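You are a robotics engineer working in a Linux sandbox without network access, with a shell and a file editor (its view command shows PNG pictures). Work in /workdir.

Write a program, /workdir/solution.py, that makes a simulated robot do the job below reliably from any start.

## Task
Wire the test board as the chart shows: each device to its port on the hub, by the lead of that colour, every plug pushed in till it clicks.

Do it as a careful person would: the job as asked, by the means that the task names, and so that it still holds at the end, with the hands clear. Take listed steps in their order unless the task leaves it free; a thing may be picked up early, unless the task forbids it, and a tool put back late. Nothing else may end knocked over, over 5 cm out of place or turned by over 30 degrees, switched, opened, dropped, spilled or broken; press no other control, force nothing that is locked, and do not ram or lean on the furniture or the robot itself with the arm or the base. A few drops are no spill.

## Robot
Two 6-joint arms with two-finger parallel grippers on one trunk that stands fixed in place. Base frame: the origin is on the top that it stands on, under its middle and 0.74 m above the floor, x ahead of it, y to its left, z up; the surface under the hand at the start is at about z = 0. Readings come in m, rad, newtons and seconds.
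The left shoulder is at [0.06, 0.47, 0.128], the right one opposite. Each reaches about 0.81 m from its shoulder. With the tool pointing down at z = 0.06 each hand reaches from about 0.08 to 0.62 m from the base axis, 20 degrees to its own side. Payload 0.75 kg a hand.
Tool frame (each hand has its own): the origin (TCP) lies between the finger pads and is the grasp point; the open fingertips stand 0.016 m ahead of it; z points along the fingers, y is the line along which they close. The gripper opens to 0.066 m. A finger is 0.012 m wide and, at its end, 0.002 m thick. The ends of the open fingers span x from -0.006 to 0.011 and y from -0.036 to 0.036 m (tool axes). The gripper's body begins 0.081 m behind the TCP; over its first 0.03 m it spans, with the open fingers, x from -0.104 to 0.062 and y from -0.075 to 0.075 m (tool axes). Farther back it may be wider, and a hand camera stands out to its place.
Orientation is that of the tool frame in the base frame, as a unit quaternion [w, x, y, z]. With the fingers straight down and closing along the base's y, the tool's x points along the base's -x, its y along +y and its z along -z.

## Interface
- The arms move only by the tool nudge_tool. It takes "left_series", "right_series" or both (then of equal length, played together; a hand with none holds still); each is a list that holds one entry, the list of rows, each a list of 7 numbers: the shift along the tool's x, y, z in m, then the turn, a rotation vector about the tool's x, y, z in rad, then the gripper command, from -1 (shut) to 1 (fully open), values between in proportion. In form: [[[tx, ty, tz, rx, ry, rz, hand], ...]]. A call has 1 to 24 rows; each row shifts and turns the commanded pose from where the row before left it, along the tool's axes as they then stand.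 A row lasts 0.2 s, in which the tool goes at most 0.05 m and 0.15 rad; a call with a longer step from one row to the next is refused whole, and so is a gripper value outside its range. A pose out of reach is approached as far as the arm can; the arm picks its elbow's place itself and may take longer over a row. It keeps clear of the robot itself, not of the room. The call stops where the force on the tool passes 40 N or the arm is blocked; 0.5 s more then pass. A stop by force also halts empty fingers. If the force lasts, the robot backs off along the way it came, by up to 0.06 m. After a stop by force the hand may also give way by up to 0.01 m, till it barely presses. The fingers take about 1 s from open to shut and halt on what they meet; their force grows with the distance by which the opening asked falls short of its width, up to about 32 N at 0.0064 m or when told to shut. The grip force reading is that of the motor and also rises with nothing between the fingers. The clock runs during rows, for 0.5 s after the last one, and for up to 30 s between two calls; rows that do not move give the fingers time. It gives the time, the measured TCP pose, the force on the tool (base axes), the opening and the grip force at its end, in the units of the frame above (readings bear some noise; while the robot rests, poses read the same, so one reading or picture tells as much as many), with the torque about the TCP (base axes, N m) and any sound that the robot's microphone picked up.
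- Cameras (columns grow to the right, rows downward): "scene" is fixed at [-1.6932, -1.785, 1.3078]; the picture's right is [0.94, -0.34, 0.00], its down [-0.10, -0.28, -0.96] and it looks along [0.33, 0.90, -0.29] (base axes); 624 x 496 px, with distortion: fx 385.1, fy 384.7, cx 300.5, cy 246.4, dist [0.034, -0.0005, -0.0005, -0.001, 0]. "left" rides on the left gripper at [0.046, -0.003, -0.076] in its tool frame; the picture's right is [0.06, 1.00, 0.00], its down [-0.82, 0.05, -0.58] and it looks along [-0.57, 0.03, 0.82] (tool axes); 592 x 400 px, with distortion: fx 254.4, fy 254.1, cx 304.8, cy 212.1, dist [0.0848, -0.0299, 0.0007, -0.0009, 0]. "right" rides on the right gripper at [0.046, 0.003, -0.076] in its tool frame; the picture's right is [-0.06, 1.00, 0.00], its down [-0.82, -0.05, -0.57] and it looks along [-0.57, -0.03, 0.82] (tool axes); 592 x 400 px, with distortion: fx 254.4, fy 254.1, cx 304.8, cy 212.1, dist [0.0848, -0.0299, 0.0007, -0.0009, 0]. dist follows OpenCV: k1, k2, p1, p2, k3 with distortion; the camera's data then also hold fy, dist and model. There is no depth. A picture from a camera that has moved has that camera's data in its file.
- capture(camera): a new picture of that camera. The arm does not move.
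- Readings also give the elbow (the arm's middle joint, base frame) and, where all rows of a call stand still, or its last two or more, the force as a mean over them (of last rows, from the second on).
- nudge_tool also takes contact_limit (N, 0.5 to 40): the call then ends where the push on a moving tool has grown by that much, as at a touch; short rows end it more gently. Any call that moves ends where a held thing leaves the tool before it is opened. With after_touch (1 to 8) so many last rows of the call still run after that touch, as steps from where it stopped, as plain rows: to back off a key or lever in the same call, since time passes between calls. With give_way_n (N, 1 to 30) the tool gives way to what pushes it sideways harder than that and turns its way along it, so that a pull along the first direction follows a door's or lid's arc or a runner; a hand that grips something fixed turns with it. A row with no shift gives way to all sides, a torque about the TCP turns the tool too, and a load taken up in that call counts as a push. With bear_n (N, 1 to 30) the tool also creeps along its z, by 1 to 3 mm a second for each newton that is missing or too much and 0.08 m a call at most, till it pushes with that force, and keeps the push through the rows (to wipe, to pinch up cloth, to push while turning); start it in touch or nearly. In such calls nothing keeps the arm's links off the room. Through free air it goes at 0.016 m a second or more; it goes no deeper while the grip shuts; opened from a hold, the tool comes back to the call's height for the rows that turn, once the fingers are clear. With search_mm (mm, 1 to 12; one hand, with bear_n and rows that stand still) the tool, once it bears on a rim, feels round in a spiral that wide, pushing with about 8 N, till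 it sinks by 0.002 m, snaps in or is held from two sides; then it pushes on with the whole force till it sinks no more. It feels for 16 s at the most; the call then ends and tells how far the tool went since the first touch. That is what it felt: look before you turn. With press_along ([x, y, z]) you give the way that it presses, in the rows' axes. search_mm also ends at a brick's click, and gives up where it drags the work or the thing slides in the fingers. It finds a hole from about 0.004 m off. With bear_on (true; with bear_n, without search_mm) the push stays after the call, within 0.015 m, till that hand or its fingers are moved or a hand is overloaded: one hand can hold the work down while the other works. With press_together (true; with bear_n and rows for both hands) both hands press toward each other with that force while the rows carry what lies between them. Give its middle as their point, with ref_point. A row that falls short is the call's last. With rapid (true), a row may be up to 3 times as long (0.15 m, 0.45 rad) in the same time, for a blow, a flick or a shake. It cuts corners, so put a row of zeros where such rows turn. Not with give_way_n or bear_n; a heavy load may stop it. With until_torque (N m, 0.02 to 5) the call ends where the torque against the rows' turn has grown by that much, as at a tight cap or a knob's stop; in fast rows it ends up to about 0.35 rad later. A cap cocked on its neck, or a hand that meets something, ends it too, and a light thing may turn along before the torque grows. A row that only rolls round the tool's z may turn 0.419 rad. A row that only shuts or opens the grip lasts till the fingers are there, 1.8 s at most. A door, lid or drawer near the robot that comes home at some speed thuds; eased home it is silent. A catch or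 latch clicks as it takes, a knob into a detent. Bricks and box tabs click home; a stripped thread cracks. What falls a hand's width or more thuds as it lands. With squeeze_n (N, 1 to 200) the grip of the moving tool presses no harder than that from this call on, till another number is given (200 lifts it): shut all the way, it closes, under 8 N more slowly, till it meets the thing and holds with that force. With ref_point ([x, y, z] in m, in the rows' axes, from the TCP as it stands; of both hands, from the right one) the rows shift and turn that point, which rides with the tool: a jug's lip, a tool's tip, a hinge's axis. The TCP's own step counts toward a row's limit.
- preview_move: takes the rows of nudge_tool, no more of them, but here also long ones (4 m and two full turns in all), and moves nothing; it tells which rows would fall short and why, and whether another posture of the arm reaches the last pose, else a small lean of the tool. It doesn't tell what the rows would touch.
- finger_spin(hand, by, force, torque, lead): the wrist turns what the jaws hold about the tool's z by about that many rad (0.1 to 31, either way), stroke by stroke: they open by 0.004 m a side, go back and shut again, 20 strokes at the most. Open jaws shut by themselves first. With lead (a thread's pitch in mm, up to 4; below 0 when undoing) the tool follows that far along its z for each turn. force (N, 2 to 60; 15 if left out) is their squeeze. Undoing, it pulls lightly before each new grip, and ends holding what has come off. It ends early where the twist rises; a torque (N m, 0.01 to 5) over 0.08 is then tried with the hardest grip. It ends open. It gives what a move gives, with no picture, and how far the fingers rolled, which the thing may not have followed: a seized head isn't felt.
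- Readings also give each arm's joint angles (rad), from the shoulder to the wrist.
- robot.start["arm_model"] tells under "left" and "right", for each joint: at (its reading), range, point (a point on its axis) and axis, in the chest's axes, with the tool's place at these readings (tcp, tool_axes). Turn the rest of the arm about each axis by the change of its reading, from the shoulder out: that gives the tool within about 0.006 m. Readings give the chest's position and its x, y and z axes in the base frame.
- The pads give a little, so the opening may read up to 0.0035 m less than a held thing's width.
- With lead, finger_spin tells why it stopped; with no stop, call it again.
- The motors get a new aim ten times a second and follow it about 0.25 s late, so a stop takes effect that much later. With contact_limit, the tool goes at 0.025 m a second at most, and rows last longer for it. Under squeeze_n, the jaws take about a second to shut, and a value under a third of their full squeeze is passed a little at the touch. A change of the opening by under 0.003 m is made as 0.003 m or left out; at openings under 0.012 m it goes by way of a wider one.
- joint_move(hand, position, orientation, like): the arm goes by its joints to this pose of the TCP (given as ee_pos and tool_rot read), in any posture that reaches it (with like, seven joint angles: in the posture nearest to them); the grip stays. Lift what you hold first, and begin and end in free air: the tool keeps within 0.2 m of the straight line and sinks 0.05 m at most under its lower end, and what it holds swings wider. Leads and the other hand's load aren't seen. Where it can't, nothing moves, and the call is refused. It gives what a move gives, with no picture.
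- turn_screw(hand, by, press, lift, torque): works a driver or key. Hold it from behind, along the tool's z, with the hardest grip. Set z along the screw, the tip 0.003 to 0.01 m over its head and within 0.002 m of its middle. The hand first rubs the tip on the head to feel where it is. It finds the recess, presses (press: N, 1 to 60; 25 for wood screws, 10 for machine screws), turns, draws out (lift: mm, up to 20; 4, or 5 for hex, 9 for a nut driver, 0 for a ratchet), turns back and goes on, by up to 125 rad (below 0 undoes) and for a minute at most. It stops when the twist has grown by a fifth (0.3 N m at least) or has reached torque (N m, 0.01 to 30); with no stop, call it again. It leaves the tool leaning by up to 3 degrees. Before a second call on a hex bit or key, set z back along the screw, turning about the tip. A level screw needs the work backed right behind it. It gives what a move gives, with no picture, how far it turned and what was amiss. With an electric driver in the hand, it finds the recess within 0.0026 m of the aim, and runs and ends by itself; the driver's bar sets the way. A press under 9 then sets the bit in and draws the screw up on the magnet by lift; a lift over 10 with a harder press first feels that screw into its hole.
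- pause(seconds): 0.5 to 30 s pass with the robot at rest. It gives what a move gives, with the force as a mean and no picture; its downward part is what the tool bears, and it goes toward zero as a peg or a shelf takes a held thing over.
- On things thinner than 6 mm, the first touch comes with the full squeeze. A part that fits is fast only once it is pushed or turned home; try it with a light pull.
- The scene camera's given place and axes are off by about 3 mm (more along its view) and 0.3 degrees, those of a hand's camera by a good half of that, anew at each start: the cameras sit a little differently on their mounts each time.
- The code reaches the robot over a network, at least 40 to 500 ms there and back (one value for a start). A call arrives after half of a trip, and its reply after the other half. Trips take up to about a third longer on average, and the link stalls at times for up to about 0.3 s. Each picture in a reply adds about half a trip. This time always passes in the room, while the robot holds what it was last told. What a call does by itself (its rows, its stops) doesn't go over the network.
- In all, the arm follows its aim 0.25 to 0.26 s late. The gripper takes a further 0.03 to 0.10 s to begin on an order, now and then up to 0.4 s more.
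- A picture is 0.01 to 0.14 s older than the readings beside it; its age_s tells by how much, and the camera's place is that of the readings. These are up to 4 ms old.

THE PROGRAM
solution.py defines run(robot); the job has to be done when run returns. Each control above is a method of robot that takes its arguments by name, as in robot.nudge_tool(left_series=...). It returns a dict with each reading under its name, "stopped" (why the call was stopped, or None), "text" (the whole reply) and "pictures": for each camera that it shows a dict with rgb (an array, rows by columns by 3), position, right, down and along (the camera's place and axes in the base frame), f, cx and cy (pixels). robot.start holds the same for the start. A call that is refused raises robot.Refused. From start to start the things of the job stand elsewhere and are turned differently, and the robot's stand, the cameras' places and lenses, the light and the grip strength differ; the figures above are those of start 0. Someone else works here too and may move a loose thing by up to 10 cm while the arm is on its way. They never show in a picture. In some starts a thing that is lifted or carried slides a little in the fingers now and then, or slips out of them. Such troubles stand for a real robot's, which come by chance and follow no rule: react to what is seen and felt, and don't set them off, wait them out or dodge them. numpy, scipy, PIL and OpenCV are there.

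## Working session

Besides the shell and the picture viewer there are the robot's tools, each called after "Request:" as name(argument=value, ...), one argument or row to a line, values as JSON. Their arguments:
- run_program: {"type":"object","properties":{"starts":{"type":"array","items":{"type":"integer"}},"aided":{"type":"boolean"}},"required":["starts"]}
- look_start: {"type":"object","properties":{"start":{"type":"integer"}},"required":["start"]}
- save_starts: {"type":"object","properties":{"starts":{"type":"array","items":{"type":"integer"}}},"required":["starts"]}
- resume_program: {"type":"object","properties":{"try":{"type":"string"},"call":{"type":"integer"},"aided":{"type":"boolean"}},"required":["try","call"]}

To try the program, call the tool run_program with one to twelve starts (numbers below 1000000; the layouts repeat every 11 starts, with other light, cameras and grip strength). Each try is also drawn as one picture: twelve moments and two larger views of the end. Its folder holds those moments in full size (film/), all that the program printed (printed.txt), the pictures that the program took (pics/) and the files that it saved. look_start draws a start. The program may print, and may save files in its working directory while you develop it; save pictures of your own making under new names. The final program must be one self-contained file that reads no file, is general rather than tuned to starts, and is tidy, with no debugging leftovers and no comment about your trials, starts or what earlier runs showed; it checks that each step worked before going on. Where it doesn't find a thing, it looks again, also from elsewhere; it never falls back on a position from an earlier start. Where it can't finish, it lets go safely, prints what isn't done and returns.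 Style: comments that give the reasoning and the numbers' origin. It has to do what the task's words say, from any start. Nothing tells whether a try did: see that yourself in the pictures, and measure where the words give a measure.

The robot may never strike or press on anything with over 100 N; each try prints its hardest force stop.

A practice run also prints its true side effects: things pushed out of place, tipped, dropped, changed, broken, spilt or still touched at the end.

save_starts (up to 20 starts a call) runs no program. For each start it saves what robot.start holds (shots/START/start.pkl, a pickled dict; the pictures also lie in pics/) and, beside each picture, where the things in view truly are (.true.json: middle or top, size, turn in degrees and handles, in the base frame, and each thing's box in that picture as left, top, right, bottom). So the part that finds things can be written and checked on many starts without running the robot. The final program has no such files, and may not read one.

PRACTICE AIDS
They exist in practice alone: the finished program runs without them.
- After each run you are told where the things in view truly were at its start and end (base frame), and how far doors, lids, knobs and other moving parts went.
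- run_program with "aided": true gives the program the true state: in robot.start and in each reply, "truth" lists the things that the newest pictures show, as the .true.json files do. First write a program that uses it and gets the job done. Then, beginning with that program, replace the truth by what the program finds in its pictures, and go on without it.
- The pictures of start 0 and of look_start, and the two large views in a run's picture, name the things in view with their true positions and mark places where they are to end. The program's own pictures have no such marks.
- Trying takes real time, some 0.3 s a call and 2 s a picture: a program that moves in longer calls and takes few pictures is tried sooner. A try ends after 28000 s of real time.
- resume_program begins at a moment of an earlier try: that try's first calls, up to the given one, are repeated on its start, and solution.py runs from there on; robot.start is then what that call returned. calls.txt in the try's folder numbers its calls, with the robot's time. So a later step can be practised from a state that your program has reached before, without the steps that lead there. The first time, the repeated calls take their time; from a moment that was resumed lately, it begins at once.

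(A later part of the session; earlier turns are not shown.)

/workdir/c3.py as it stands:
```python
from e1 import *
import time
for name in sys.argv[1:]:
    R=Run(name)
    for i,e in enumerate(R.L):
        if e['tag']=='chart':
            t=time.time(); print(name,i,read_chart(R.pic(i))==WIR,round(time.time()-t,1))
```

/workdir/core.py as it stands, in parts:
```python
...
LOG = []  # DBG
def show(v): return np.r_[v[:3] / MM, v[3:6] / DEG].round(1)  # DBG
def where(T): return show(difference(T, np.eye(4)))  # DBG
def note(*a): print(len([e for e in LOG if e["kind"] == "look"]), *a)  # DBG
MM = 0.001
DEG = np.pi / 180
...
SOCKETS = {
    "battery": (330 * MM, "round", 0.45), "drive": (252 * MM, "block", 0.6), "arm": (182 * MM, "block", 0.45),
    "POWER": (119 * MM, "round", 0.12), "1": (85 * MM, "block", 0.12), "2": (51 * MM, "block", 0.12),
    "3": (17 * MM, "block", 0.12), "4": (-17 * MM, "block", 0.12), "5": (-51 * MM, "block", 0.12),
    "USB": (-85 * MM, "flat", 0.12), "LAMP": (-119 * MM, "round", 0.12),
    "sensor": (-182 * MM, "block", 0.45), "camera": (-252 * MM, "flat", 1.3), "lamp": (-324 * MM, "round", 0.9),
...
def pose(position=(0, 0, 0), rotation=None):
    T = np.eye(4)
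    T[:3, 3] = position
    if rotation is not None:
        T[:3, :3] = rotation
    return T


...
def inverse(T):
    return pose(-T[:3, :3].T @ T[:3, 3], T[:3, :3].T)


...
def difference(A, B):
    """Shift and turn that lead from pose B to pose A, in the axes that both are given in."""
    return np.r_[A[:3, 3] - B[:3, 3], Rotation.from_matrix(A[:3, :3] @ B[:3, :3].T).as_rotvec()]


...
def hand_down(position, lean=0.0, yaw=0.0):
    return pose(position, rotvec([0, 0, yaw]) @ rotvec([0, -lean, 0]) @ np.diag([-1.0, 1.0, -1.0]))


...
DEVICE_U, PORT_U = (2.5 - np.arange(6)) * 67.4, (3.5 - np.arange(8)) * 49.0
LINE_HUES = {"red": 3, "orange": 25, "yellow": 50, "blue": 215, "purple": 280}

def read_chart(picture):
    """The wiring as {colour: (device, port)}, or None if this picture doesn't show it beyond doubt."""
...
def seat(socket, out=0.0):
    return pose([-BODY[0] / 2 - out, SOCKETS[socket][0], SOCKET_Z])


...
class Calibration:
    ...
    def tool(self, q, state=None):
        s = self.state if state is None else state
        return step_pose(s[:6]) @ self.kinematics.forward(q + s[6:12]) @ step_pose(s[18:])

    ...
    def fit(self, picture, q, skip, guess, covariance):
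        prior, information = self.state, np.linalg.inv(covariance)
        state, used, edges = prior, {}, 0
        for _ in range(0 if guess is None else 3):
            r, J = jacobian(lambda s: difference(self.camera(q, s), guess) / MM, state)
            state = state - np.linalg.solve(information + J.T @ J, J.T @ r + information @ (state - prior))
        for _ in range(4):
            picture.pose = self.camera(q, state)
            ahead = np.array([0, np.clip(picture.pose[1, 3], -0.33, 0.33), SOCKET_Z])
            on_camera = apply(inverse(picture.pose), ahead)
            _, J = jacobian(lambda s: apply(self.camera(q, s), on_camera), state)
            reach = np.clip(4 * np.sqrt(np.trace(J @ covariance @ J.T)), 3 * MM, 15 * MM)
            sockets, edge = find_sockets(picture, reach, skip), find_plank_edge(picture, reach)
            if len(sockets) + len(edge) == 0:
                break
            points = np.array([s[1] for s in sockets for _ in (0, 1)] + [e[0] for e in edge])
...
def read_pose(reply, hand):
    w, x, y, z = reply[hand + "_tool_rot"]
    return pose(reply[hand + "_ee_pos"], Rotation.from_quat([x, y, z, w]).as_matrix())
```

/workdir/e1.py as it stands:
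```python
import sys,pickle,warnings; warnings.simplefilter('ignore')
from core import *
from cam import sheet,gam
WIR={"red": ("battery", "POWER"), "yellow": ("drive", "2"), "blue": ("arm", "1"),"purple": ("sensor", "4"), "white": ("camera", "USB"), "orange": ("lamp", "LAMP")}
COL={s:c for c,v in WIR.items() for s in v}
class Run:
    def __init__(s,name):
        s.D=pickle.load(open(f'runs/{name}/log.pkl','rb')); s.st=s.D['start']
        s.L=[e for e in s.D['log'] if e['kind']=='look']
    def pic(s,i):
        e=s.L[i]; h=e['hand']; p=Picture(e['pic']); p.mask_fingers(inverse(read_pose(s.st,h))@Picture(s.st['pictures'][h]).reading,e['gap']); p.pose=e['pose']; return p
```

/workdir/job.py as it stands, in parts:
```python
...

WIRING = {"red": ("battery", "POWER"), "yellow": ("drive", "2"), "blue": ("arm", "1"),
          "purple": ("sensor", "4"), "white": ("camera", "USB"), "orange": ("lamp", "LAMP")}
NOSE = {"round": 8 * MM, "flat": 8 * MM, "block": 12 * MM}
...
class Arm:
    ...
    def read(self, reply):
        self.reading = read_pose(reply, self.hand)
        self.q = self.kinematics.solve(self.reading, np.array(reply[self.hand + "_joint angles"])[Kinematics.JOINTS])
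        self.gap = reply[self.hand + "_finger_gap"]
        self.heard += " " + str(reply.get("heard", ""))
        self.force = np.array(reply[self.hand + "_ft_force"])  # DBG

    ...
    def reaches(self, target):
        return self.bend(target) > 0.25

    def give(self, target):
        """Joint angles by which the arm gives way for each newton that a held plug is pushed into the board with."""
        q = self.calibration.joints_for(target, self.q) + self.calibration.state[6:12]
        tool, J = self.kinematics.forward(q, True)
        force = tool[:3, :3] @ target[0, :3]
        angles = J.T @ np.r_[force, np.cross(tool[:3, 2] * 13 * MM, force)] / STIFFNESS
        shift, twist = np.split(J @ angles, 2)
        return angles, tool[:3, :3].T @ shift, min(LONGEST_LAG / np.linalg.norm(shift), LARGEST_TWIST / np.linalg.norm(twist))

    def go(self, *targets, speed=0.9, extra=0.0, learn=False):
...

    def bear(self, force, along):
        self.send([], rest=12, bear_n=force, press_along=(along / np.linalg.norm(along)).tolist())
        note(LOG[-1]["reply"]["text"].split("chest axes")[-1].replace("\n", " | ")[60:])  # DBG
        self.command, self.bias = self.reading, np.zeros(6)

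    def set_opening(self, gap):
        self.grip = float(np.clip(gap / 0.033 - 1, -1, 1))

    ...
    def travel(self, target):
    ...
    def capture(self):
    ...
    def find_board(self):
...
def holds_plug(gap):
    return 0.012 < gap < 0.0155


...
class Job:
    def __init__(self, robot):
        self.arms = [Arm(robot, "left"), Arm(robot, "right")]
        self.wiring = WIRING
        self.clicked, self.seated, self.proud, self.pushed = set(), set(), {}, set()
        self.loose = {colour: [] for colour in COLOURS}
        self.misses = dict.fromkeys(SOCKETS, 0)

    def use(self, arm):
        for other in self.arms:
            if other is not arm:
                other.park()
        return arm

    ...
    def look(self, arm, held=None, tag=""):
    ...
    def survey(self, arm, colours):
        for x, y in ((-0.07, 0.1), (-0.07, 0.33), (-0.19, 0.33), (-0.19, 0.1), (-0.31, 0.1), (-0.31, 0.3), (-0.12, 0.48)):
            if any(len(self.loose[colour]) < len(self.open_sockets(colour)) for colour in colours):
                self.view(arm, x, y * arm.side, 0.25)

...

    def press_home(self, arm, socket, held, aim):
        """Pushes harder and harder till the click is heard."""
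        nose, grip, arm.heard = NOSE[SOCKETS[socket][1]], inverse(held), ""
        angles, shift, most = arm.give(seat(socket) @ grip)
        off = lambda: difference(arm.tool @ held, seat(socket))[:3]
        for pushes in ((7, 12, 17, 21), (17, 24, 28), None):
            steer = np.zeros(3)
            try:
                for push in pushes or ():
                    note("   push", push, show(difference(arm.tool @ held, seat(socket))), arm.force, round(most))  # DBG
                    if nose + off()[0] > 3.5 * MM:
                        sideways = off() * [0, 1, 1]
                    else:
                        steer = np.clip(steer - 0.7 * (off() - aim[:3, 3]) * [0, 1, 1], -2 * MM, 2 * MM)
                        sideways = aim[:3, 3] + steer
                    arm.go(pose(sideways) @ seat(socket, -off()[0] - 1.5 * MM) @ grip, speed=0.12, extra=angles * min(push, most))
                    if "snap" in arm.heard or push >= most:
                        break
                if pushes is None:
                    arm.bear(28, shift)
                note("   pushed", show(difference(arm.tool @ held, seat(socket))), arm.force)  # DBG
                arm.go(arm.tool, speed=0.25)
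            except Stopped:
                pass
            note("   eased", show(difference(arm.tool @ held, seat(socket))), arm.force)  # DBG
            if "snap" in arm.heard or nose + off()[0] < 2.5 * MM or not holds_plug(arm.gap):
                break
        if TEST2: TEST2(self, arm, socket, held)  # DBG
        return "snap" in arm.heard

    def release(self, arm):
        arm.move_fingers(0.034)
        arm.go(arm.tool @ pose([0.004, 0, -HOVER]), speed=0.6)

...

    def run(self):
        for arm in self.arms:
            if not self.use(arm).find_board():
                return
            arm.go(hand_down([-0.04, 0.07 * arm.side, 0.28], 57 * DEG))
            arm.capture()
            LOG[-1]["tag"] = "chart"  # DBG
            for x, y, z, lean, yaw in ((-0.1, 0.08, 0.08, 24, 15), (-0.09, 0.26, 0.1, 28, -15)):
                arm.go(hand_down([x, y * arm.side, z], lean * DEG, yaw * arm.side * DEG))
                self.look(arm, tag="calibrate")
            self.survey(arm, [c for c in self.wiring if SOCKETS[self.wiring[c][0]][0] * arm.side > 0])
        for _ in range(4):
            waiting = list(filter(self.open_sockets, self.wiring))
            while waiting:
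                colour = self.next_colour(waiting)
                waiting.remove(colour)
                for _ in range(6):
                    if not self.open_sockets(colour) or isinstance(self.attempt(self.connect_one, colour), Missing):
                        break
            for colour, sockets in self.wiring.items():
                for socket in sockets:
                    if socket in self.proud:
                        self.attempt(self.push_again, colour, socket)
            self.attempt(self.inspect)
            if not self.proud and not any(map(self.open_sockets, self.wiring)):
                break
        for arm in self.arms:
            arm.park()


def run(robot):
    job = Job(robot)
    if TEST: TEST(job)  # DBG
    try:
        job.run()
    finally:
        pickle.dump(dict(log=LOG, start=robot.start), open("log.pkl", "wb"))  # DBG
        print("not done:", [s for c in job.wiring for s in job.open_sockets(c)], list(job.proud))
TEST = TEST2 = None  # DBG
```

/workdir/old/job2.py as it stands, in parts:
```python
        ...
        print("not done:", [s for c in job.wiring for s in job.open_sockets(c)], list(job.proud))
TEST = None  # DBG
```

```bash
cd /workdir && sed -i 's/"blue": 215, "purple": 280}/"blue": 220, "purple": 272}/' core.py && python3 c3.py 013_start6 | grep "POWER" | cut -c1-100; python3 - <<'E'
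j=open('job.py').read()
def rep(a,b):
    global j
    assert j.count(a)==1,(j.count(a),a)
    j=j.replace(a,b)
def block(start,end,new):
    global j
    a=j.index(start); b=j.index(end,a)
    j=j[:a]+new+j[b:]
block('WIRING = {','NOSE = ','')
rep('self.wiring = WIRING','self.wiring = {}')
block('    def bear(','    def set_opening','')
rep('''        return angles, tool[:3, :3].T @ shift, min(''','''        return angles, min(''')
block('    def press_home(','    def release(','''    def press_home(self, arm, socket, held, aim):
        """Pushes harder and harder till the click is heard."""
        nose, grip, arm.heard, steer = NOSE[SOCKETS[socket][1]], inverse(held), "", np.zeros(3)
        angles, most = arm.give(seat(socket) @ grip)
        off = lambda: difference(arm.tool @ held, seat(socket))[:3]
        for pushes, speed in ((np.unique(np.minimum([7, 12, 17, 21], most)), 0.12), ([min(most + 4, 24)], 0.6), ([26], 0.9), ([30], 0.9)):
            try:
                for push in pushes:
                    note("   push", round(push), show(difference(arm.tool @ held, seat(socket))), arm.force, round(most))  # DBG
                    if nose + off()[0] > 3.5 * MM:
                        target = pose([2 * MM, 0, 0]) @ arm.tool
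                    else:
                        steer = np.clip(steer - 0.7 * (off() - aim[:3, 3]) * [0, 1, 1], -2 * MM, 2 * MM)
                        target = pose(steer) @ aim @ seat(socket, -off()[0] - 1.5 * MM) @ grip
                    arm.go(target, speed=speed, extra=angles * push)
                    if "snap" in arm.heard:
                        break
                note("   pushed", show(difference(arm.tool @ held, seat(socket))), arm.force)  # DBG
                arm.go(arm.tool, speed=0.25)
            except Stopped:
                pass
            note("   eased", show(difference(arm.tool @ held, seat(socket))), arm.force)  # DBG
            if "snap" in arm.heard or nose + off()[0] < 2.5 * MM or not holds_plug(arm.gap):
                break
        return "snap" in arm.heard

''')
block('    def run(self):','        for _ in range(4):\n            waiting','''    def find_wiring(self):
        for x, y, z, lean in ((-0.04, 0.06, 0.28, 54), (-0.1, 0.1, 0.26, 60), (-0.03, 0.0, 0.31, 49)):
            for arm in self.arms[::-1]:
                target = hand_down([x, y * arm.side, z], lean * DEG)
                if not self.wiring and arm.reaches(target):
                    self.use(arm).travel(target)
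                    self.wiring = read_chart(arm.capture()) or {}
                    LOG[-1]["tag"] = "chart"  # DBG
        note(self.wiring)  # DBG

    def run(self):
        for arm in self.arms:
            if not self.use(arm).find_board():
                return
            for x, y, z, lean, yaw in ((-0.1, 0.08, 0.08, 24, 15), (-0.09, 0.26, 0.1, 28, -15)):
                arm.go(hand_down([x, y * arm.side, z], lean * DEG, yaw * arm.side * DEG))
                self.look(arm, tag="calibrate")
        self.find_wiring()
        if TEST: TEST(self)  # DBG
        for arm in self.arms[::-1]:
            self.survey(arm, [c for c in self.wiring if SOCKETS[self.wiring[c][0]][0] * arm.side > 0])
''')
rep('    if TEST: TEST(job)  # DBG\n','')
rep('TEST = TEST2 = None','TEST = None')
open('job.py','w').write(j)
E
cat > solution.py <<'E'
import sys, io, contextlib; sys.path.insert(0,'/workdir')
import job
def run(robot):
    with open('notes.txt','w',buffering=1) as f, contextlib.redirect_stdout(f):
        job.run(robot)
    t=open('notes.txt').read().split('\n')
    print(t[-2], {k:sum(k in l for l in t) for k in ('=====','FAILED','STOPPED','rescue','SLID','pop','look front','snap','wider')})
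E
python3 -c "import solution"
```

```text
0     ['POWER', 'LAMP', '2', '1', '4', 'USB'] [0.7398 1.0387 0.4413 0.3015 1.0858 0.7934] [10.     1
0     ['POWER', 'LAMP', '2', '1', '4', 'USB'] [0.656  0.7456 0.045  0.0961 1.1503 0.    ] [10.     1
```

Request:
run_program(
  starts=[0,1,2,3],
  aided=true,
)

```text
start 0: the program ran to its end; ended at 569 s after 345 calls; force stops 0; side effects: none; picture: runs/014_start0/film.png
truly, at the start (base frame, m): red lead middle [0.204, 0.331, 0.003]; red plug middle [0.302, 0.359, 0.007], turned -91.0 degrees; red plug middle [0.3, 0.297, 0.007], turned -91.0 degrees; yellow plug middle [0.194, 0.136, 0.007], turned -77.0 degrees; blue lead middle [0.206, 0.113, 0.003]; blue plug middle [0.299, 0.17, 0.007], turned -97.0 degrees; blue plug middle [0.292, 0.108, 0.007], turned -97.0 degrees; purple lead middle [0.117, -0.026, 0.003]; purple plug middle [0.219, -0.042, 0.007], turned -116.0 degrees; white lead middle [0.205, -0.144, 0.003]; white plug middle [0.284, -0.072, 0.007], turned -77.0 degrees; white plug middle [0.298, -0.132, 0.007], turned -77.0 degrees; orange plug middle [0.262, -0.329, 0.007], turned -111.0 degrees; orange plug middle [0.24, -0.387, 0.007], turned -111.0 degrees; wiring chart middle [0.577, -0.059, 0.133], turned -88.0 degrees
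truly, at the end (base frame, m): red lead middle [0.25, 0.225, 0.028]; red plug middle [0.331, 0.33, 0.04], turned -90.0 degrees; yellow lead middle [0.249, 0.152, 0.026]; yellow plug middle [0.333, 0.252, 0.04], turned -90.0 degrees; blue plug middle [0.333, 0.182, 0.04], turned -90.0 degrees; purple lead middle [0.243, -0.099, 0.023]; purple plug middle [0.333, -0.182, 0.04], turned -90.0 degrees; white lead middle [0.246, -0.179, 0.021]; white plug middle [0.331, -0.085, 0.04], turned -90.0 degrees; white plug middle [0.331, -0.252, 0.04], turned -90.0 degrees; orange lead middle [0.249, -0.221, 0.028]; orange plug middle [0.331, -0.119, 0.04], turned -89.0 degrees; orange plug middle [0.331, -0.324, 0.041], turned -90.0 degrees
not done: [] [] {'=====': 12, 'FAILED': 0, 'STOPPED': 0, 'rescue': 0, 'SLID': 1, 'pop': 0, 'look front': 12, 'snap': 12, 'wider': 3}

start 1: the program ran to its end; ended at 1353 s after 817 calls; force stops 0; side effects: none; picture: runs/014_start1/film.png
truly, at the start (base frame, m): blue plug middle [0.204, 0.149, 0.007], turned -119.0 degrees; purple lead middle [0.123, -0.039, 0.003]; purple plug middle [0.223, -0.017, 0.007], turned -95.0 degrees; purple plug middle [0.218, -0.079, 0.007], turned -95.0 degrees; white lead middle [0.052, -0.21, 0.003]; white plug middle [0.15, -0.184, 0.007], turned -93.0 degrees; white plug middle [0.147, -0.246, 0.007], turned -93.0 degrees; wiring chart middle [0.515, -0.134, 0.133], turned -91.0 degrees
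truly, at the end (base frame, m): blue lead middle [0.209, 0.099, 0.022]; purple lead middle [0.193, -0.099, 0.022]; purple plug middle [0.283, -0.182, 0.04], turned -90.0 degrees; white lead middle [0.044, -0.198, 0.003]; white plug middle [0.135, -0.204, 0.007], turned -77.0 degrees; orange lead middle [0.207, -0.233, 0.022]; orange plug middle [0.281, -0.119, 0.04], turned -90.0 degrees; orange plug middle [0.281, -0.324, 0.04], turned -90.0 degrees; wiring chart middle [0.515, -0.134, 0.133], turned -91.0 degrees
not done: ['battery', 'POWER', 'drive', '2', 'camera', 'USB'] [] {'=====': 32, 'FAILED': 34, 'STOPPED': 0, 'rescue': 0, 'SLID': 0, 'pop': 0, 'look front': 6, 'snap': 6, 'wider': 35}

start 2: the program ran to its end; ended at 604 s after 333 calls; force stops 0; side effects: none; picture: runs/014_start2/film.png
truly, at the start (base frame, m): blue lead middle [0.242, 0.178, 0.003]; blue plug middle [0.344, 0.213, 0.007], turned -116.0 degrees; blue plug middle [0.317, 0.157, 0.007], turned -116.0 degrees; purple lead middle [0.205, -0.047, 0.003]; purple plug middle [0.3, -0.007, 0.007], turned -85.0 degrees; purple plug middle [0.305, -0.069, 0.007], turned -85.0 degrees; white lead middle [0.174, -0.128, 0.003]; white plug middle [0.273, -0.105, 0.007], turned -94.0 degrees; white plug middle [0.268, -0.167, 0.007], turned -94.0 degrees; orange lead middle [0.185, -0.228, 0.003]; orange plug middle [0.285, -0.248, 0.007], turned -119.0 degrees; orange plug middle [0.255, -0.302, 0.007], turned -119.0 degrees; wiring chart middle [0.624, 0.104, 0.133], turned -90.0 degrees
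truly, at the end (base frame, m): red lead middle [0.301, 0.275, 0.028]; red plug middle [0.381, 0.38, 0.04], turned -90.0 degrees; yellow lead middle [0.299, 0.202, 0.025]; yellow plug middle [0.383, 0.302, 0.04], turned -90.0 degrees; blue lead middle [0.302, 0.15, 0.022]; blue plug middle [0.383, 0.232, 0.04], turned -90.0 degrees; purple lead middle [0.294, -0.049, 0.02]; purple plug middle [0.383, 0.033, 0.04], turned -90.0 degrees; white lead middle [0.294, -0.118, 0.022]; white plug middle [0.381, -0.035, 0.04], turned -90.0 degrees; orange lead middle [0.299, -0.171, 0.026]; orange plug middle [0.381, -0.274, 0.04], turned -90.0 degrees
not done: [] [] {'=====': 14, 'FAILED': 1, 'STOPPED': 1, 'rescue': 2, 'SLID': 0, 'pop': 0, 'look front': 12, 'snap': 12, 'wider': 2}

start 3: the program ran to its end; ended at 2576 s after 1394 calls; force stops 1, the hardest at 48 N; side effects: none; picture: runs/014_start3/film.png
truly, at the start (base frame, m): red lead middle [0.042, 0.211, 0.003]; yellow lead middle [0.13, 0.079, 0.003]; yellow plug middle [0.219, 0.131, 0.007], turned -77.0 degrees; yellow plug middle [0.233, 0.071, 0.007], turned -77.0 degrees; blue lead middle [0.121, -0.021, 0.003]; blue plug middle [0.215, 0.02, 0.007], turned -83.0 degrees; blue plug middle [0.223, -0.041, 0.007], turned -83.0 degrees; purple lead middle [0.125, -0.117, 0.003]; purple plug middle [0.228, -0.123, 0.007], turned -111.0 degrees; white plug middle [0.231, -0.282, 0.007], turned -93.0 degrees; white plug middle [0.228, -0.344, 0.007], turned -93.0 degrees; orange lead middle [-0.026, -0.318, 0.003]; orange plug middle [0.072, -0.29, 0.007], turned -92.0 degrees; wiring chart middle [0.522, -0.162, 0.133], turned -89.0 degrees
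truly, at the end (base frame, m): red lead middle [0.201, 0.125, 0.027]; red plug middle [0.281, 0.23, 0.04], turned -90.0 degrees; red plug middle [0.281, 0.019, 0.04], turned -90.0 degrees; yellow lead middle [0.199, 0.052, 0.025]; yellow plug middle [0.283, 0.152, 0.04], turned -89.0 degrees; yellow plug middle [0.283, -0.049, 0.04], turned -90.0 degrees; blue lead middle [0.223, -0.002, 0.04]; blue plug middle [0.282, 0.081, 0.04], turned -87.0 degrees; blue plug middle [0.283, -0.015, 0.039], turned -91.0 degrees; purple lead middle [0.158, -0.181, 0.019]; purple plug middle [0.282, -0.117, 0.04], turned -90.0 degrees; white lead middle [0.197, -0.258, 0.018]; white plug middle [0.281, -0.185, 0.04], turned -90.0 degrees; white plug middle [0.278, -0.35, 0.039], turned -95.0 degrees; orange lead middle [0.142, -0.223, 0.015]; orange plug middle [0.281, -0.219, 0.04], turned -90.0 degrees
not done: ['lamp', 'sensor'] ['camera'] {'=====': 61, 'FAILED': 39, 'STOPPED': 1, 'rescue': 21, 'SLID': 4, 'pop': 0, 'look front': 34, 'snap': 10, 'wider': 31}
```

```bash
cd /workdir; grep -vE "push|eased|settled|HEARD|held|back 0" runs/014_start1/notes.txt | cut -c1-170 | head -120
```

```text
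1 board left 29 9 [314.8   0.    0.    0.    0.    0.4]
2 board left 48 10 [327.6   2.8   0.    0.    0.    5.5]
3    look calibrate ['arm', 'POWER', '1', '2', '5'] [ 4.5  0.9  0.6 -0.8 -0.2  0. ]
5 board right 45 10 [353.3  -7.2   0.    0.    0.   -9.1]
6 board right 47 9 [345.9 -50.2   0.    0.    0.   -5.4]
7    look calibrate ['2', '5', 'USB', 'LAMP', 'sensor'] [ 5.5 -2.2 -0.4  0.8 -0.3 -0.1]
9 chart [ 239.9 -133.3  198.8   -1.3   27.3] 0.59
9     ['battery', 'lamp', 'drive', 'arm', 'sensor', 'camera'] [0.4 0.1 0.4 0.9 1.7 0. ] [10. 10. 10. 10.  0. 10.]
9     ['POWER', 'LAMP', '2', '1', '4', 'USB'] [0.3 0.1 0.2 0.8 0.  0. ] [10.  10.  10.   9.3 10.   9.4  0.  10. ]
9 {'red': ('battery', 'POWER'), 'orange': ('lamp', 'LAMP'), 'yellow': ('drive', '2'), 'blue': ('arm', '1'), 'purple': ('sensor', '4'), 'white': ('camera', 'USB')}
10    seen orange [ -80.5 -157.7    6.7   -0.2   20.7] 1.00 [ -58.8 -215.9    6.7   -0.    20.7] 1.00
10    seen purple [-78.1 -78.5   6.7   1.4  -3.8] 0.95 [-73.1 -16.8   6.8   0.8  -4.4] 1.00
11    seen orange [ -80.4 -157.7    6.8   -0.3   21.4] 1.00 [ -58.6 -215.8    6.9   -0.2   20.9] 1.00
12    seen white [-144.5 -184.4    7.    -0.1   -2.9] 0.71
13    seen orange [ -80.6 -157.9    6.8   -0.3   20.5] 1.00
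13    seen purple [-78.1 -78.5   6.5   1.8  -3.2] 0.89 [-73.2 -16.8   7.   -0.1  -4.2] 0.62
13    seen white [-147.9 -246.     6.9    0.    -3.6] 0.76 [-144.4 -184.2    7.     0.2   -3.2] 0.64
14    seen blue [-121.5   95.1    6.7    0.4  -28.7] 0.86 [-91.7 149.6   6.6   0.8 -29.1] 0.98
14    seen purple [-78.3 -78.7   6.7  -0.2  -5.4] 0.95 [-73.2 -16.8   6.7  -0.4  -6. ] 0.91
15    seen blue [-91.8 149.7   6.8  -0.1 -29.6] 0.96
16    seen red [-166.6  341.5    6.6    0.7   23.1] 1.00 [-141.   284.6    6.6   -1.1   24.9] 0.93
16    seen blue [-121.9   95.4    6.6    0.2  -30. ] 1.00
17    seen red [-166.1  340.7    6.6   -0.3   24.3] 1.00 [-140.5  284.5    6.7    0.3   24.6] 1.00
17    seen blue [-121.5   95.1    6.7    0.   -28.5] 1.00 [-91.6 150.3   6.6   1.4 -23. ] 0.79
18    wider ({}, 0)
18    seen red [-141.8  284.8    6.9   -0.5   22.5] 1.00
19    seen orange [ -80.5 -157.8    6.7   -0.2   20.2] 1.00 [ -58.7 -215.9    6.8   -0.2   20.3] 1.00
19    seen purple [-78.4 -78.5   6.6   0.5  -4.3] 0.95 [-73.  -16.6   6.7  -0.1  -4.5] 1.00
19 ===== orange LAMP [ -80.5 -157.8    6.7   -0.2   -0.2   20.2] 04:49:56
19 plan right [20. -1.  0. 28.] clutter 0.0 plain 0.0 bend 0.8
19 plan right [20. -1.  0. 28.] clutter 0.0 plain 0.0 bend 1.9
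20    again [ 0.   0.2 -0.  -0.1  0.4  0.2] 1.0
20 plan right [20. -1.  0. 28.] clutter 0.0 plain 0.0 bend 1.9
20 grip 0.0139 [   2.5    0.2   14.7   -0.5 -159.7   -0.4]
21    look front ['LAMP'] [-0.2 -0.2 -0.2 -0.  -0.   0. ]
22    seen orange [ -37.1 -203.2    6.7    0.7  -25.6] 1.00
22    seen purple [-78.2 -78.3   6.6   0.2  -4.7] 0.98
23    seen orange [ -37.1 -203.3    6.8    0.8  -26. ] 1.00
23 ===== orange lamp [ -37.1 -203.3    6.8    0.8   -0.2  -26. ] 04:50:57
23 plan right [28. -1.  0. 28.] clutter 0.0 plain 0.0 bend 0.8
23 plan right [28. -1.  0. 28.] clutter 0.0 plain 0.0 bend 2.6
24    again [-0.1 -0.2  0.2  0.1  0.1 -0.3] 1.0
24 plan right [28. -1.  0. 28.] clutter 0.0 plain 0.0 bend 2.6
24 grip 0.0139 [   1.7   -0.8   13.9   -0.1 -152.     0.7]
25    look front ['lamp'] [ 0.1 -0.3  0.  -0.  -0.  -0. ]
26    seen red [-140.4  285.1    6.5    0.4   25.2] 1.00
26    seen blue [-121.4   95.7    6.5    3.1  -24.8] 0.82 [-91.7 149.8   6.6   0.5 -28.4] 1.00
26    seen purple [-78.3 -78.6   6.6  -0.2  -6. ] 0.98
26 ===== blue 1 [-121.4   95.7    6.5    3.1   -0.9  -24.8] 04:51:59
26 plan left [12. -1.  0. 28.] clutter 0.0 plain 0.0 bend 0.8
26 plan left [12. -1.  0. 28.] clutter 0.0 plain 0.0 bend 1.72
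27    again [ 0.2 -0.5 -0.8 -0.4  0.9 -3.6] 0.96
27 plan left [12. -1.  0. 28.] clutter 0.0 plain 0.0 bend 1.72
27 grip 0.0139 [   0.9   -0.6   13.3    0.3 -167.8    3.4]
28    look front ['1'] [ 0.2 -0.3  0.3 -0.   0.  -0. ]
29    seen red [-140.6  285.     6.6    0.2   24.8] 0.91
29    seen blue [-78.  165.6   6.7  -0.9  25.6] 0.98
29    seen purple [-73.1 -16.8   6.7  -0.   -6. ] 0.98
30    seen blue [-77.7 165.5   6.6  -1.4  25.1] 1.00
30    seen purple [-72.9 -16.9   6.6  -0.2  -6.5] 0.98
30 ===== blue arm [-77.7 165.5   6.6  -1.4  -0.4  25.1] 04:53:02
30 plan left [20. -1.  0. 28.] clutter 0.0 plain 0.0 bend 0.8
30 plan left [20. -1.  0. 28.] clutter 0.0 plain 0.0 bend 2.14
31    again [-0.2  0.1 -0.  -1.1 -0.1  1. ] 1.0
31 plan left [20. -1.  0. 28.] clutter 0.0 plain 0.0 bend 2.14
31 grip 0.0139 [   1.2    0.4   13.8   -0.6 -159.8   -3.4]
32    look front ['arm'] [ 0.1  0.  -0.1  0.   0.   0. ]
33    seen red [-166.1  341.6    7.1    0.    24.4] 0.98 [-140.7  285.1    7.    -0.1   24.3] 1.00
33    seen yellow [-162.8  139.     7.1    0.1    8.1] 0.62
33 ===== red battery [-166.1  341.6    7.1    0.    -0.    24.4] 04:53:58
33 plan left [12. -1.  0. 28.] clutter 0.0 plain 0.0 bend 0.8
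33 plan left [12. -1.  0. 28.] clutter 0.0 plain 0.0 bend 2.48
34    wider ({}, 0)
34    again [-0.4 -0.2 -0.1 -0.1  0.1 -0.3] 1.0
34 plan left [12. -1.  0. 28.] clutter 0.0 plain 0.0 bend 2.48
34    off [-4.6 -0.7 23.5 -0.4 -0.2  0. ] [-2.6 -0.6  3.2] at [-171.3  339.2   35.7]
34    off [-4.5 -0.6 23.4 -0.4 -0.2  0. ] [-1.7 -0.4  2.3] at [-171.3  339.2   35.7]
34    off [-4.5 -0.5 23.3 -0.4 -0.2  0. ] [-2.1 -0.7  3.9] at [-171.3  339.2   35.7]
34    off [-7.5 -1.8 38.8 -0.4 -0.2  0. ] [-2.  -0.4  2. ] at [-168.2  340.6   20. ]
34    off [-7.5 -1.6 38.7 -0.4 -0.2  0. ] [-2.3 -0.2  2.9] at [-168.2  340.6   20. ]
34    off [-7.5 -1.8 38.5 -0.4 -0.2  0. ] [-2.7  0.   2.5] at [-168.2  340.6   20. ]
34 FAILED ('red',) the fingers did not get down beside the plug
34    off [-9.6 -7.5 39.2 -1.   0.7 -0.8] [-2.6  0.8 -4. ] at [-137.4  344.6  136.7]
35    seen red [-166.   341.4    6.8    0.1   24.2] 0.98 [-140.5  284.8    6.9   -0.6   24.3] 0.98
35    seen yellow [-162.8  138.3    6.9    0.     6.9] 0.75
35 ===== red battery [-166.   341.4    6.8    0.1   -0.2   24.2] 04:54:14
35 plan left [12. -1.  0. 28.] clutter 0.0 plain 0.0 bend 0.8
35 plan left [12. -1.  0. 28.] clutter 0.0 plain 0.0 bend 2.48
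35    off [-7.7 -5.5 42.4 -1.   0.3 -0.7] [-1.5 -1.   2.9] at [-180.6  334.9   86.5]
36    wider ({}, 0)
36    again [-0.3 -0.4  0.2  0.  -0.1  0.2] 1.0
36 plan left [12. -1.  0. 28.] clutter 0.0 plain 0.0 bend 2.48
36    off [-9.1 -6.2 42.2 -1.   0.1 -0.8] [-1.9 -0.9  3. ] at [-171.   339.    35.7]
36    off [-7.  -4.  40.2 -0.8 -0.2  0.1] [ 2.  -1.7  1.4] at [-171.   339.    35.7]
36    off [-6.9 -2.7 38.7 -0.3 -0.1  0. ] [-0.9 -0.1  3. ] at [-171.   339.    35.7]
36    off [-8.9 -0.4 40.8 -0.   0.1 -0. ] [-2.3 -1.4  3.3] at [-167.9  340.3   20. ]
36    off [-8.7 -0.4 40.5 -0.   0.1 -0. ] [-2.  -0.7  1.9] at [-167.9  340.3   20. ]
36    off [-8.7 -0.3 40.4 -0.   0.1 -0. ] [-1.4 -0.6  2.2] at [-167.9  340.3   20. ]
36 FAILED ('red',) the fingers did not get down beside the plug
36    off [-8.9 -8.8 35.9 -0.1  1.3  1.3] [-3.5  1.9 -2.8] at [-137.3  344.5  136.7]
37    seen red [-166.1  341.5    6.8    0.4   24.3] 0.97 [-140.6  284.8    6.9   -0.7   24.4] 0.96
37    seen yellow [-162.8  138.7    7.2    0.6    9.7] 0.71
37 ===== red battery [-166.1  341.5    6.8    0.4   -0.2   24.3] 04:54:33
37 plan left [12. -1.  0. 28.] clutter 0.0 plain 0.0 bend 0.8
37 plan left [12. -1.  0. 28.] clutter 0.0 plain 0.0 bend 2.48
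37    off [-8.7 -8.2 41.4 -0.9 -0.2  0.1] [-1.2  0.5  2.6] at [-180.6  335.    86.5]
38    wider ({}, 0)
38    again [-0.3 -0.1  0.2  0.2 -0.   0. ] 1.0
38 plan left [12. -1.  0. 28.] clutter 0.0 plain 0.0 bend 2.48
38    off [-8.1 -6.2 42.8 -0.6  0.1  0.2] [-2.6 -0.7  2.9] at [-171.1  339.3   35.7]
38    off [-6.3 -4.3 40.7 -0.1 -0.4  0.5] [ 0.4 -0.7  2.6] at [-171.1  339.3   35.7]
38    off [-6.3 -2.  38.   0.2 -0.2 -0. ] [-1.5 -1.7  2.2] at [-171.1  339.3   35.7]
38    off [-6.6 -1.3 41.1  0.3 -0.4 -0. ] [-1.4 -1.3  3.5] at [-168.   340.7   20. ]
38    off [-5.6 -0.5 40.8  0.4 -0.4  0.4] [-1.2 -1.6  2.9] at [-168.   340.7   20. ]
38    off [-5.6 -0.4 40.7  0.4 -0.4  0.4] [-1.3 -0.3  2. ] at [-168.   340.7   20. ]
38 FAILED ('red',) the fingers did not get down beside the plug
38    off [-6.2 -2.7 30.6  1.3  1.6  2.4] [-3.7  1.6 -2.9] at [-137.4  344.5  136.7]
39    seen red [-166.2  341.4    7.1   -0.    24.5] 0.98 [-140.7  284.7    7.    -0.4   24.2] 0.98
39    seen yellow [-162.8  138.7    7.2    0.5    8.5] 0.75
39 ===== red battery [-166.2  341.4    7.1   -0.    -0.    24.5] 04:54:52
```

View /workdir/runs/014_start1/film.png

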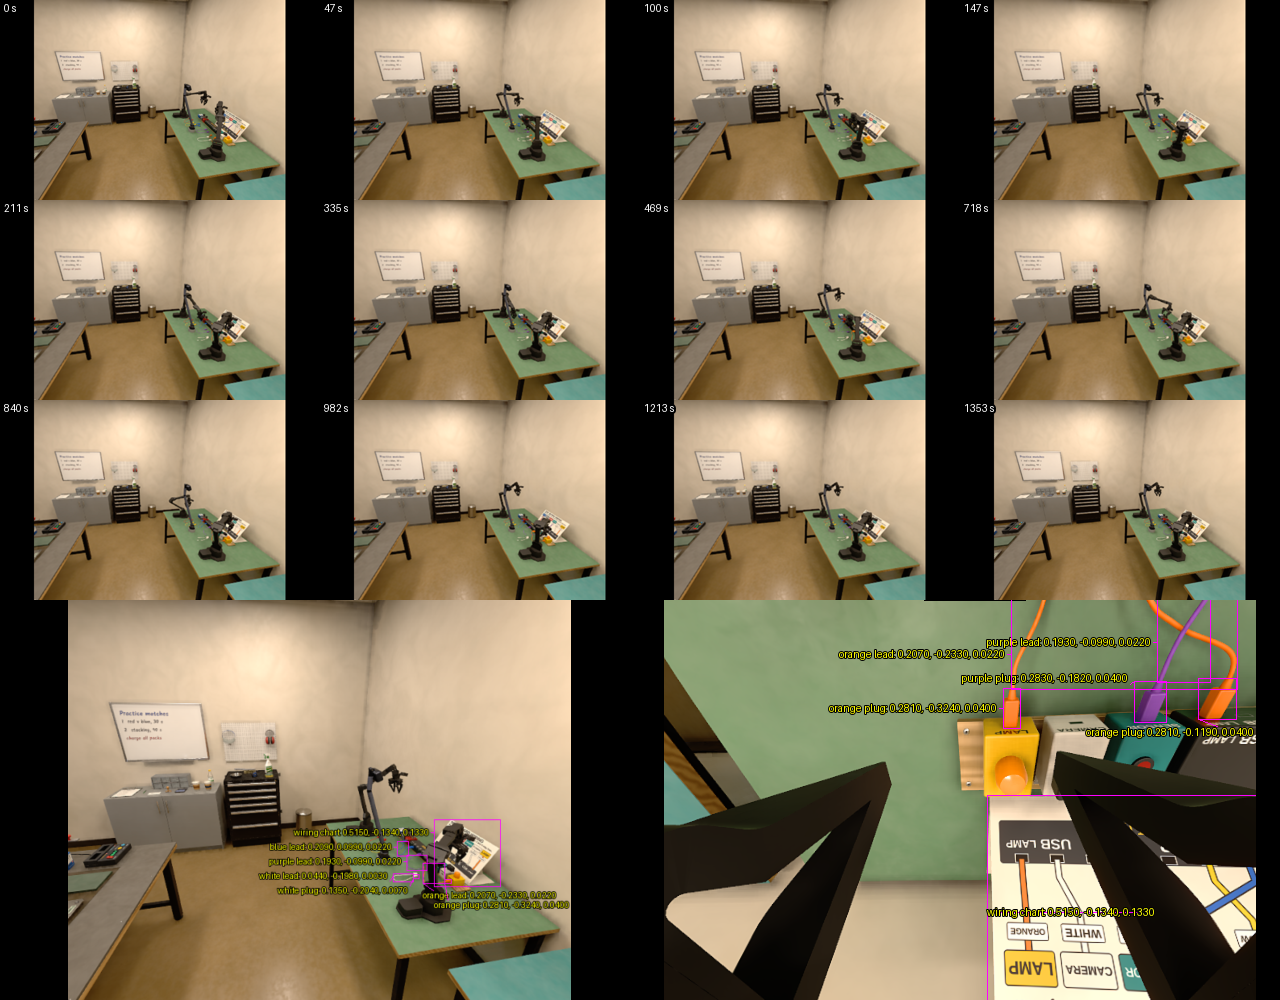

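```bash
cd /workdir && cat > r1.py <<'E'
from e1 import *
import re
R=Run(sys.argv[1]); n=0; std=None; c=0
for e in R.D['log']:
    if e['kind']=='look': n+=1; continue
    r=e['reply']
    t=r['text'].split('chest axes')[-1].split('\n')[1:]
    t=[l for l in t if l.strip() and not l.startswith(('heard','truth'))]
    pre=r['text'].split('time:')[0]
    if std is None: std=set(r); print(std); print(t,pre)
    if (set(r)-std-{'heard'} or t or pre) and c<int(sys.argv[2]):
        c+=1; print(n,e['hand'],set(r)-std,pre[:300],[x[:400] for x in t],show(difference(read_pose(r,e['hand']),e['command'])),where(e['command']))
E
python3 r1.py 014_start1 8 | cut -c1-700
```

```text
{'left_finger_gap', 'right_ft_torque', 'left_tool_rot', 'chest axes', 'text', 'right_ft_force', 'right_elbow', 'right_ee_pos', 'truth', 'left_elbow', 'right_finger_gap', 'left_ee_pos', 'left_joint angles', 'right_joint angles', 'chest position', "right joints allow a turn about the tool's z of", 'left_grasp_force', 'stopped', 'left_ft_force', 'time', 'left_ft_torque', 'right_grasp_force', 'right_tool_rot'}
[] 
0 left {"left joints allow a turn about the tool's z of"}  [] [ 0.1 -0.5  3.7 -0.2 -0.4  0.3] [200. 160. 200.  -0. 145.  -0.]
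1 left {"left joints allow a turn about the tool's z of"}  [] [ 0.9 -1.1  2.8 -0.2 -0.5  0.7] [177.7 145.6 130.2  -1.4 143.5   0.1]
2 left {"left joints allow a turn about the tool's z of"}  [] [-0.2  2.7 -0.9  0.5 -0.3 -0.1] [195.1  80.6  76.6 -23.6 157.9   1.9]
3 left {"left joints allow a turn about the tool's z of"}  [] [ 0.3 -3.   0.9  0.1 -0.4  0.1] [197.3 263.8  97.1  17.2 153.4  -7.7]
4 left {"left joints allow a turn about the tool's z of"}  [] [ 0.2  2.2 -3.3  0.9 -0.6  0.3] [152.9 269.7 179.   18.6 153.4  -8.1]
4 left {"left joints allow a turn about the tool's z of"}  [] [-2.6  0.2 -2.5 -0.2  0.1 -0.1] [ 240.  360.  250.    0. -180.   -0.]
13 left {"left joints allow a turn about the tool's z of"}  [] [ 3.4  3.  -2.1  0.6  0.1  0.2] [199.3  97.8 178.7  -1.5 177.6  -4.3]
14 left {"left joints allow a turn about the tool's z of"}  [] [ 1.6 -1.8  0.2 -0.2 -0.3 -0.1] [198.6 328.4 177.9  -1.5 176.7  -5.7]
```

```bash
cd /workdir && grep -E "=====|FAILED|STOPPED|INSPECTED|put down|snap" runs/014_start1/notes.txt | cut -c1-100 | awk '{k=$2 $3 $4 $5; if(k!=p) print; p=k}' | awk '!s[$2 $3 $4 $5]++' | head -40; echo; grep -E "=====|FAILED|STOPPED|INSPECTED|put down|snap|rescue|SLID" runs/014_start3/notes.txt | cut -c1-130 | head -90
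```

```text
19 ===== orange LAMP [ -80.5 -157.8    6.7   -0.2   -0.2   20.2] 04:49:56
21 HEARD snap
23 ===== orange lamp [ -37.1 -203.3    6.8    0.8   -0.2  -26. ] 04:50:57
26 ===== blue 1 [-121.4   95.7    6.5    3.1   -0.9  -24.8] 04:51:59
30 ===== blue arm [-77.7 165.5   6.6  -1.4  -0.4  25.1] 04:53:02
33 ===== red battery [-166.1  341.6    7.1    0.    -0.    24.4] 04:53:58
34 FAILED ('red',) the fingers did not get down beside the plug
35 ===== red battery [-166.   341.4    6.8    0.1   -0.2   24.2] 04:54:14
39 ===== red battery [-166.2  341.4    7.1   -0.    -0.    24.5] 04:54:52
43 ===== red battery [-166.3  341.4    7.2   -1.2    0.    24.5] 04:55:30
50 ===== yellow drive [-170.1  200.3    6.7    0.6    0.5    5.2] 04:56:25
51 FAILED ('yellow',) the fingers did not get down beside the plug
62 FAILED ('yellow',) no loose plug found
73 FAILED ('white',) no loose plug found
74 ===== purple 4 [-72.9 -16.8   6.5  -0.2  -0.1  -5.1] 04:58:39
77 ===== purple sensor [-74.8 -79.4   6.6   1.8  -0.3 -15.4] 05:00:08
84 INSPECTED {} open {'USB', 'POWER', 'battery', '2', 'drive', 'camera'} unsure set()
157 ===== yellow drive [-171.   199.9    7.    -0.    -0.     6.1] 05:07:42
158 FAILED ('yellow',) the plug is no longer where it was
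188 FAILED ('red',) the plug is no longer where it was
247 ===== red battery [-166.4  341.4    7.1   -0.9   -0.3   24.3] 05:16:18

16 ===== blue arm [-81.1 120.2   6.6   0.2  -0.1   6.8] 04:49:34
18 HEARD snap
19 ===== blue 1 [-67.6  62.7   6.6   2.8  -0.6 -28.3] 04:50:45
21 HEARD snap
28 ===== yellow drive [-76.9 230.6   6.8  -0.3  -0.1  12.1] 04:52:57
30 HEARD snap
32 ===== yellow 2 [-59.4 173.2   7.6   6.7  17.5 -11.7] 04:53:59
32 plan rescue right [ 12. -19.  25.  38.] clutter 0.11 plain 0.3 bend 1.53
33 plan rescue right [ 12. -19.  25.  38.] clutter 0.08 plain 0.24 bend 1.53
33 FAILED ('yellow',) the fingers closed on nothing
35 ===== yellow 2 [-48.7 176.9   7.   -0.1   0.1 -11.9] 04:54:47
37 HEARD snap
38 ===== red battery [-158.1  346.9    6.5    0.     0.1    3.1] 04:57:11
40 HEARD snap
42 ===== red POWER [-132.7  244.4    6.4    1.    -0.9  -61.2] 04:58:33
44 HEARD snap
45 ===== white camera [ -60.1 -244.5    7.1    0.2    0.1   -3.6] 05:00:08
47    held [ 1.2 -0.1 -0.7 -0.   0.   0.2] 0.55 [ 3.  -0.1 -2.5  0.1 -7.4  0. ] 0.66 SLID
50 put down [ -90. -252.    7.] 0.2
51 ===== white camera [ -83.2 -253.1    7.1    0.3    0.1    2.5] 05:02:29
53    held [ 1.8 -0.1 -0.5  0.1 -0.  -0.2] 0.39 [  5.4  -0.   -1.5   0.1 -18.   -0.4] 0.57 SLID
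56 put down [ -90. -252.    7.] 0.2
57 ===== white camera [ -83.6 -252.2    7.1   -0.4    0.     5.6] 05:04:03
59 HEARD snap
60 ===== white USB [ -61.1 -184.3    6.9   -0.    -0.    10.4] 05:04:48
62 HEARD snap
64 ===== orange lamp [-225.6 -252.6    6.9   -0.5   -0.2   -2.3] 05:05:34
65 FAILED ('orange',) the fingers did not get down beside the plug
69 ===== orange lamp [-227.  -252.8    6.8   -0.2    0.3   -0.9] 05:06:05
70 FAILED ('orange',) the fingers did not get down beside the plug
74 ===== orange lamp [-227.7 -253.3    6.8   -1.2    0.2   -1.4] 05:06:38
75 FAILED ('orange',) the fingers did not get down beside the plug
91 ===== orange LAMP [-226.2 -189.     6.9    1.2    0.2  -10. ] 05:08:10
92 FAILED ('orange',) the fingers did not get down beside the plug
96 ===== orange LAMP [-226.7 -186.9    7.    -0.2   -0.5  177.9] 05:08:53
96 plan rescue right [ 12.   0. 180.  28.] clutter 0.0 plain 0.0 bend 0.8
96 plan rescue right [ 12.   0. 180.  28.] clutter 0.0 plain 0.0 bend 2.17
97 plan rescue right [ 12.   0. 180.  28.] clutter 0.05 plain 0.13 bend 2.17
97 FAILED ('orange',) the fingers did not get down beside the plug
98 ===== orange LAMP [-227.4 -189.9    6.9    1.4   -0.    -3.6] 05:09:20
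99 FAILED ('orange',) the fingers did not get down beside the plug
100 ===== purple 4 [-67.8 -21.1   6.2  14.3  -2.  -20.5] 05:09:41
101 FAILED ('purple',) the fingers did not get down beside the plug
102 ===== purple 4 [-67.8 -21.1   6.2  14.3  -2.  -20.5] 05:09:57
103 FAILED ('purple',) the fingers did not get down beside the plug
104 ===== purple 4 [-67.8 -21.1   6.2  14.3  -2.  -20.5] 05:10:18
105 FAILED ('purple',) the fingers did not get down beside the plug
106 ===== purple 4 [-67.8 -21.1   6.2  14.3  -2.  -20.5] 05:10:40
107 FAILED ('purple',) the fingers did not get down beside the plug
108 ===== purple 4 [-67.8 -21.1   6.2  14.3  -2.  -20.5] 05:11:00
109 FAILED ('purple',) the fingers did not get down beside the plug
110 ===== purple 4 [-68.  -22.1   6.6  -1.3   0.4 -21.9] 05:11:21
112 HEARD snap
117 INSPECTED {} open {'LAMP', 'sensor', 'lamp'} unsure set()
121 ===== orange LAMP [-223.2 -190.3    6.8    0.4   -0.2   -5.3] 05:14:06
122 FAILED ('orange',) the fingers did not get down beside the plug
123 ===== orange LAMP [-223.4 -190.4    6.8   -0.7   -0.2   -2.6] 05:14:30
124 FAILED ('orange',) the fingers did not get down beside the plug
129 ===== orange LAMP [-223.4 -190.2    6.6    0.6   -0.3   -3.4] 05:15:22
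130 FAILED ('orange',) the fingers did not get down beside the plug
131 ===== orange LAMP [-223.6 -190.3    6.7    0.5   -0.3   -3.1] 05:15:47
132 FAILED ('orange',) the fingers did not get down beside the plug
133 ===== orange LAMP [-223.2 -190.3    6.7    0.1   -0.3   -3.1] 05:16:12
134 FAILED ('orange',) the fingers did not get down beside the plug
148 ===== orange LAMP [-223.4 -190.4    6.5   -0.1   -0.4   -3.2] 05:17:59
149 FAILED ('orange',) the fingers did not get down beside the plug
150 ===== purple sensor [-87.9 -80.6   6.7  -0.5   0.5 -26.4] 05:18:21
151 STOPPED stopped in row 3 (right hand): the force on the tool passed its limit at 48 N (the readings are from after the stop); 
151 FAILED ('purple',) stopped in row 3 (right hand): the force on the tool passed its limit at 48 N (the readings are from after 
158 ===== purple sensor [ -45.5 -266.5    7.2    1.6    0.    -3.5] 05:20:05
159 FAILED ('purple',) the plug is no longer where it was
160 ===== purple sensor [ -46.  -266.     9.3  -16.3   17.    -6.9] 05:20:16
162    held [-0.7 -0.6  1.8 -1.1 -0.2  0.2] 0.71 [ -0.1  -0.7   4.8   0.2 -11.9  -0.7] 0.88 SLID
165 put down [ -90. -162.    7.] 0.24
166 ===== purple sensor [-101.1 -165.2    6.5   -2.8   -0.2    9. ] 05:23:40
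171 put down [ -90. -182.    7.] 0.18
172 ===== purple sensor [ -95.5 -182.4    6.4   -0.2   -0.2    4.7] 05:25:52
177 put down [ -90. -182.    7.] 0.18
178 ===== purple sensor [ -93.3 -182.     6.4    0.    -0.1    5. ] 05:27:44
183 put down [ -90. -182.    7.] 0.18
190 INSPECTED {'camera': np.float64(3.2)} open {'LAMP', 'sensor', 'lamp'} unsure {'camera'}
191 ===== purple sensor [ -94.9 -182.5    6.4    0.    -0.1    7. ] 05:30:30
196 put down [ -90. -182.    7.] 0.18
197 ===== purple sensor [ -93.2 -182.7    6.5   -2.6   -0.1    6.2] 05:32:37
202 put down [ -90. -182.    7.] 0.18
203 ===== purple sensor [ -95.3 -184.9    6.4   -2.7   -0.3    8.8] 05:34:44
208 put down [ -90. -182.    7.] 0.18
209 ===== purple sensor [ -95.3 -185.2    6.4   -2.6   -0.3    8.1] 05:37:09
214 put down [ -90. -182.    7.] 0.18
215 ===== purple sensor [ -92.4 -183.8    6.5   -2.5   -0.2    9.3] 05:39:15
```

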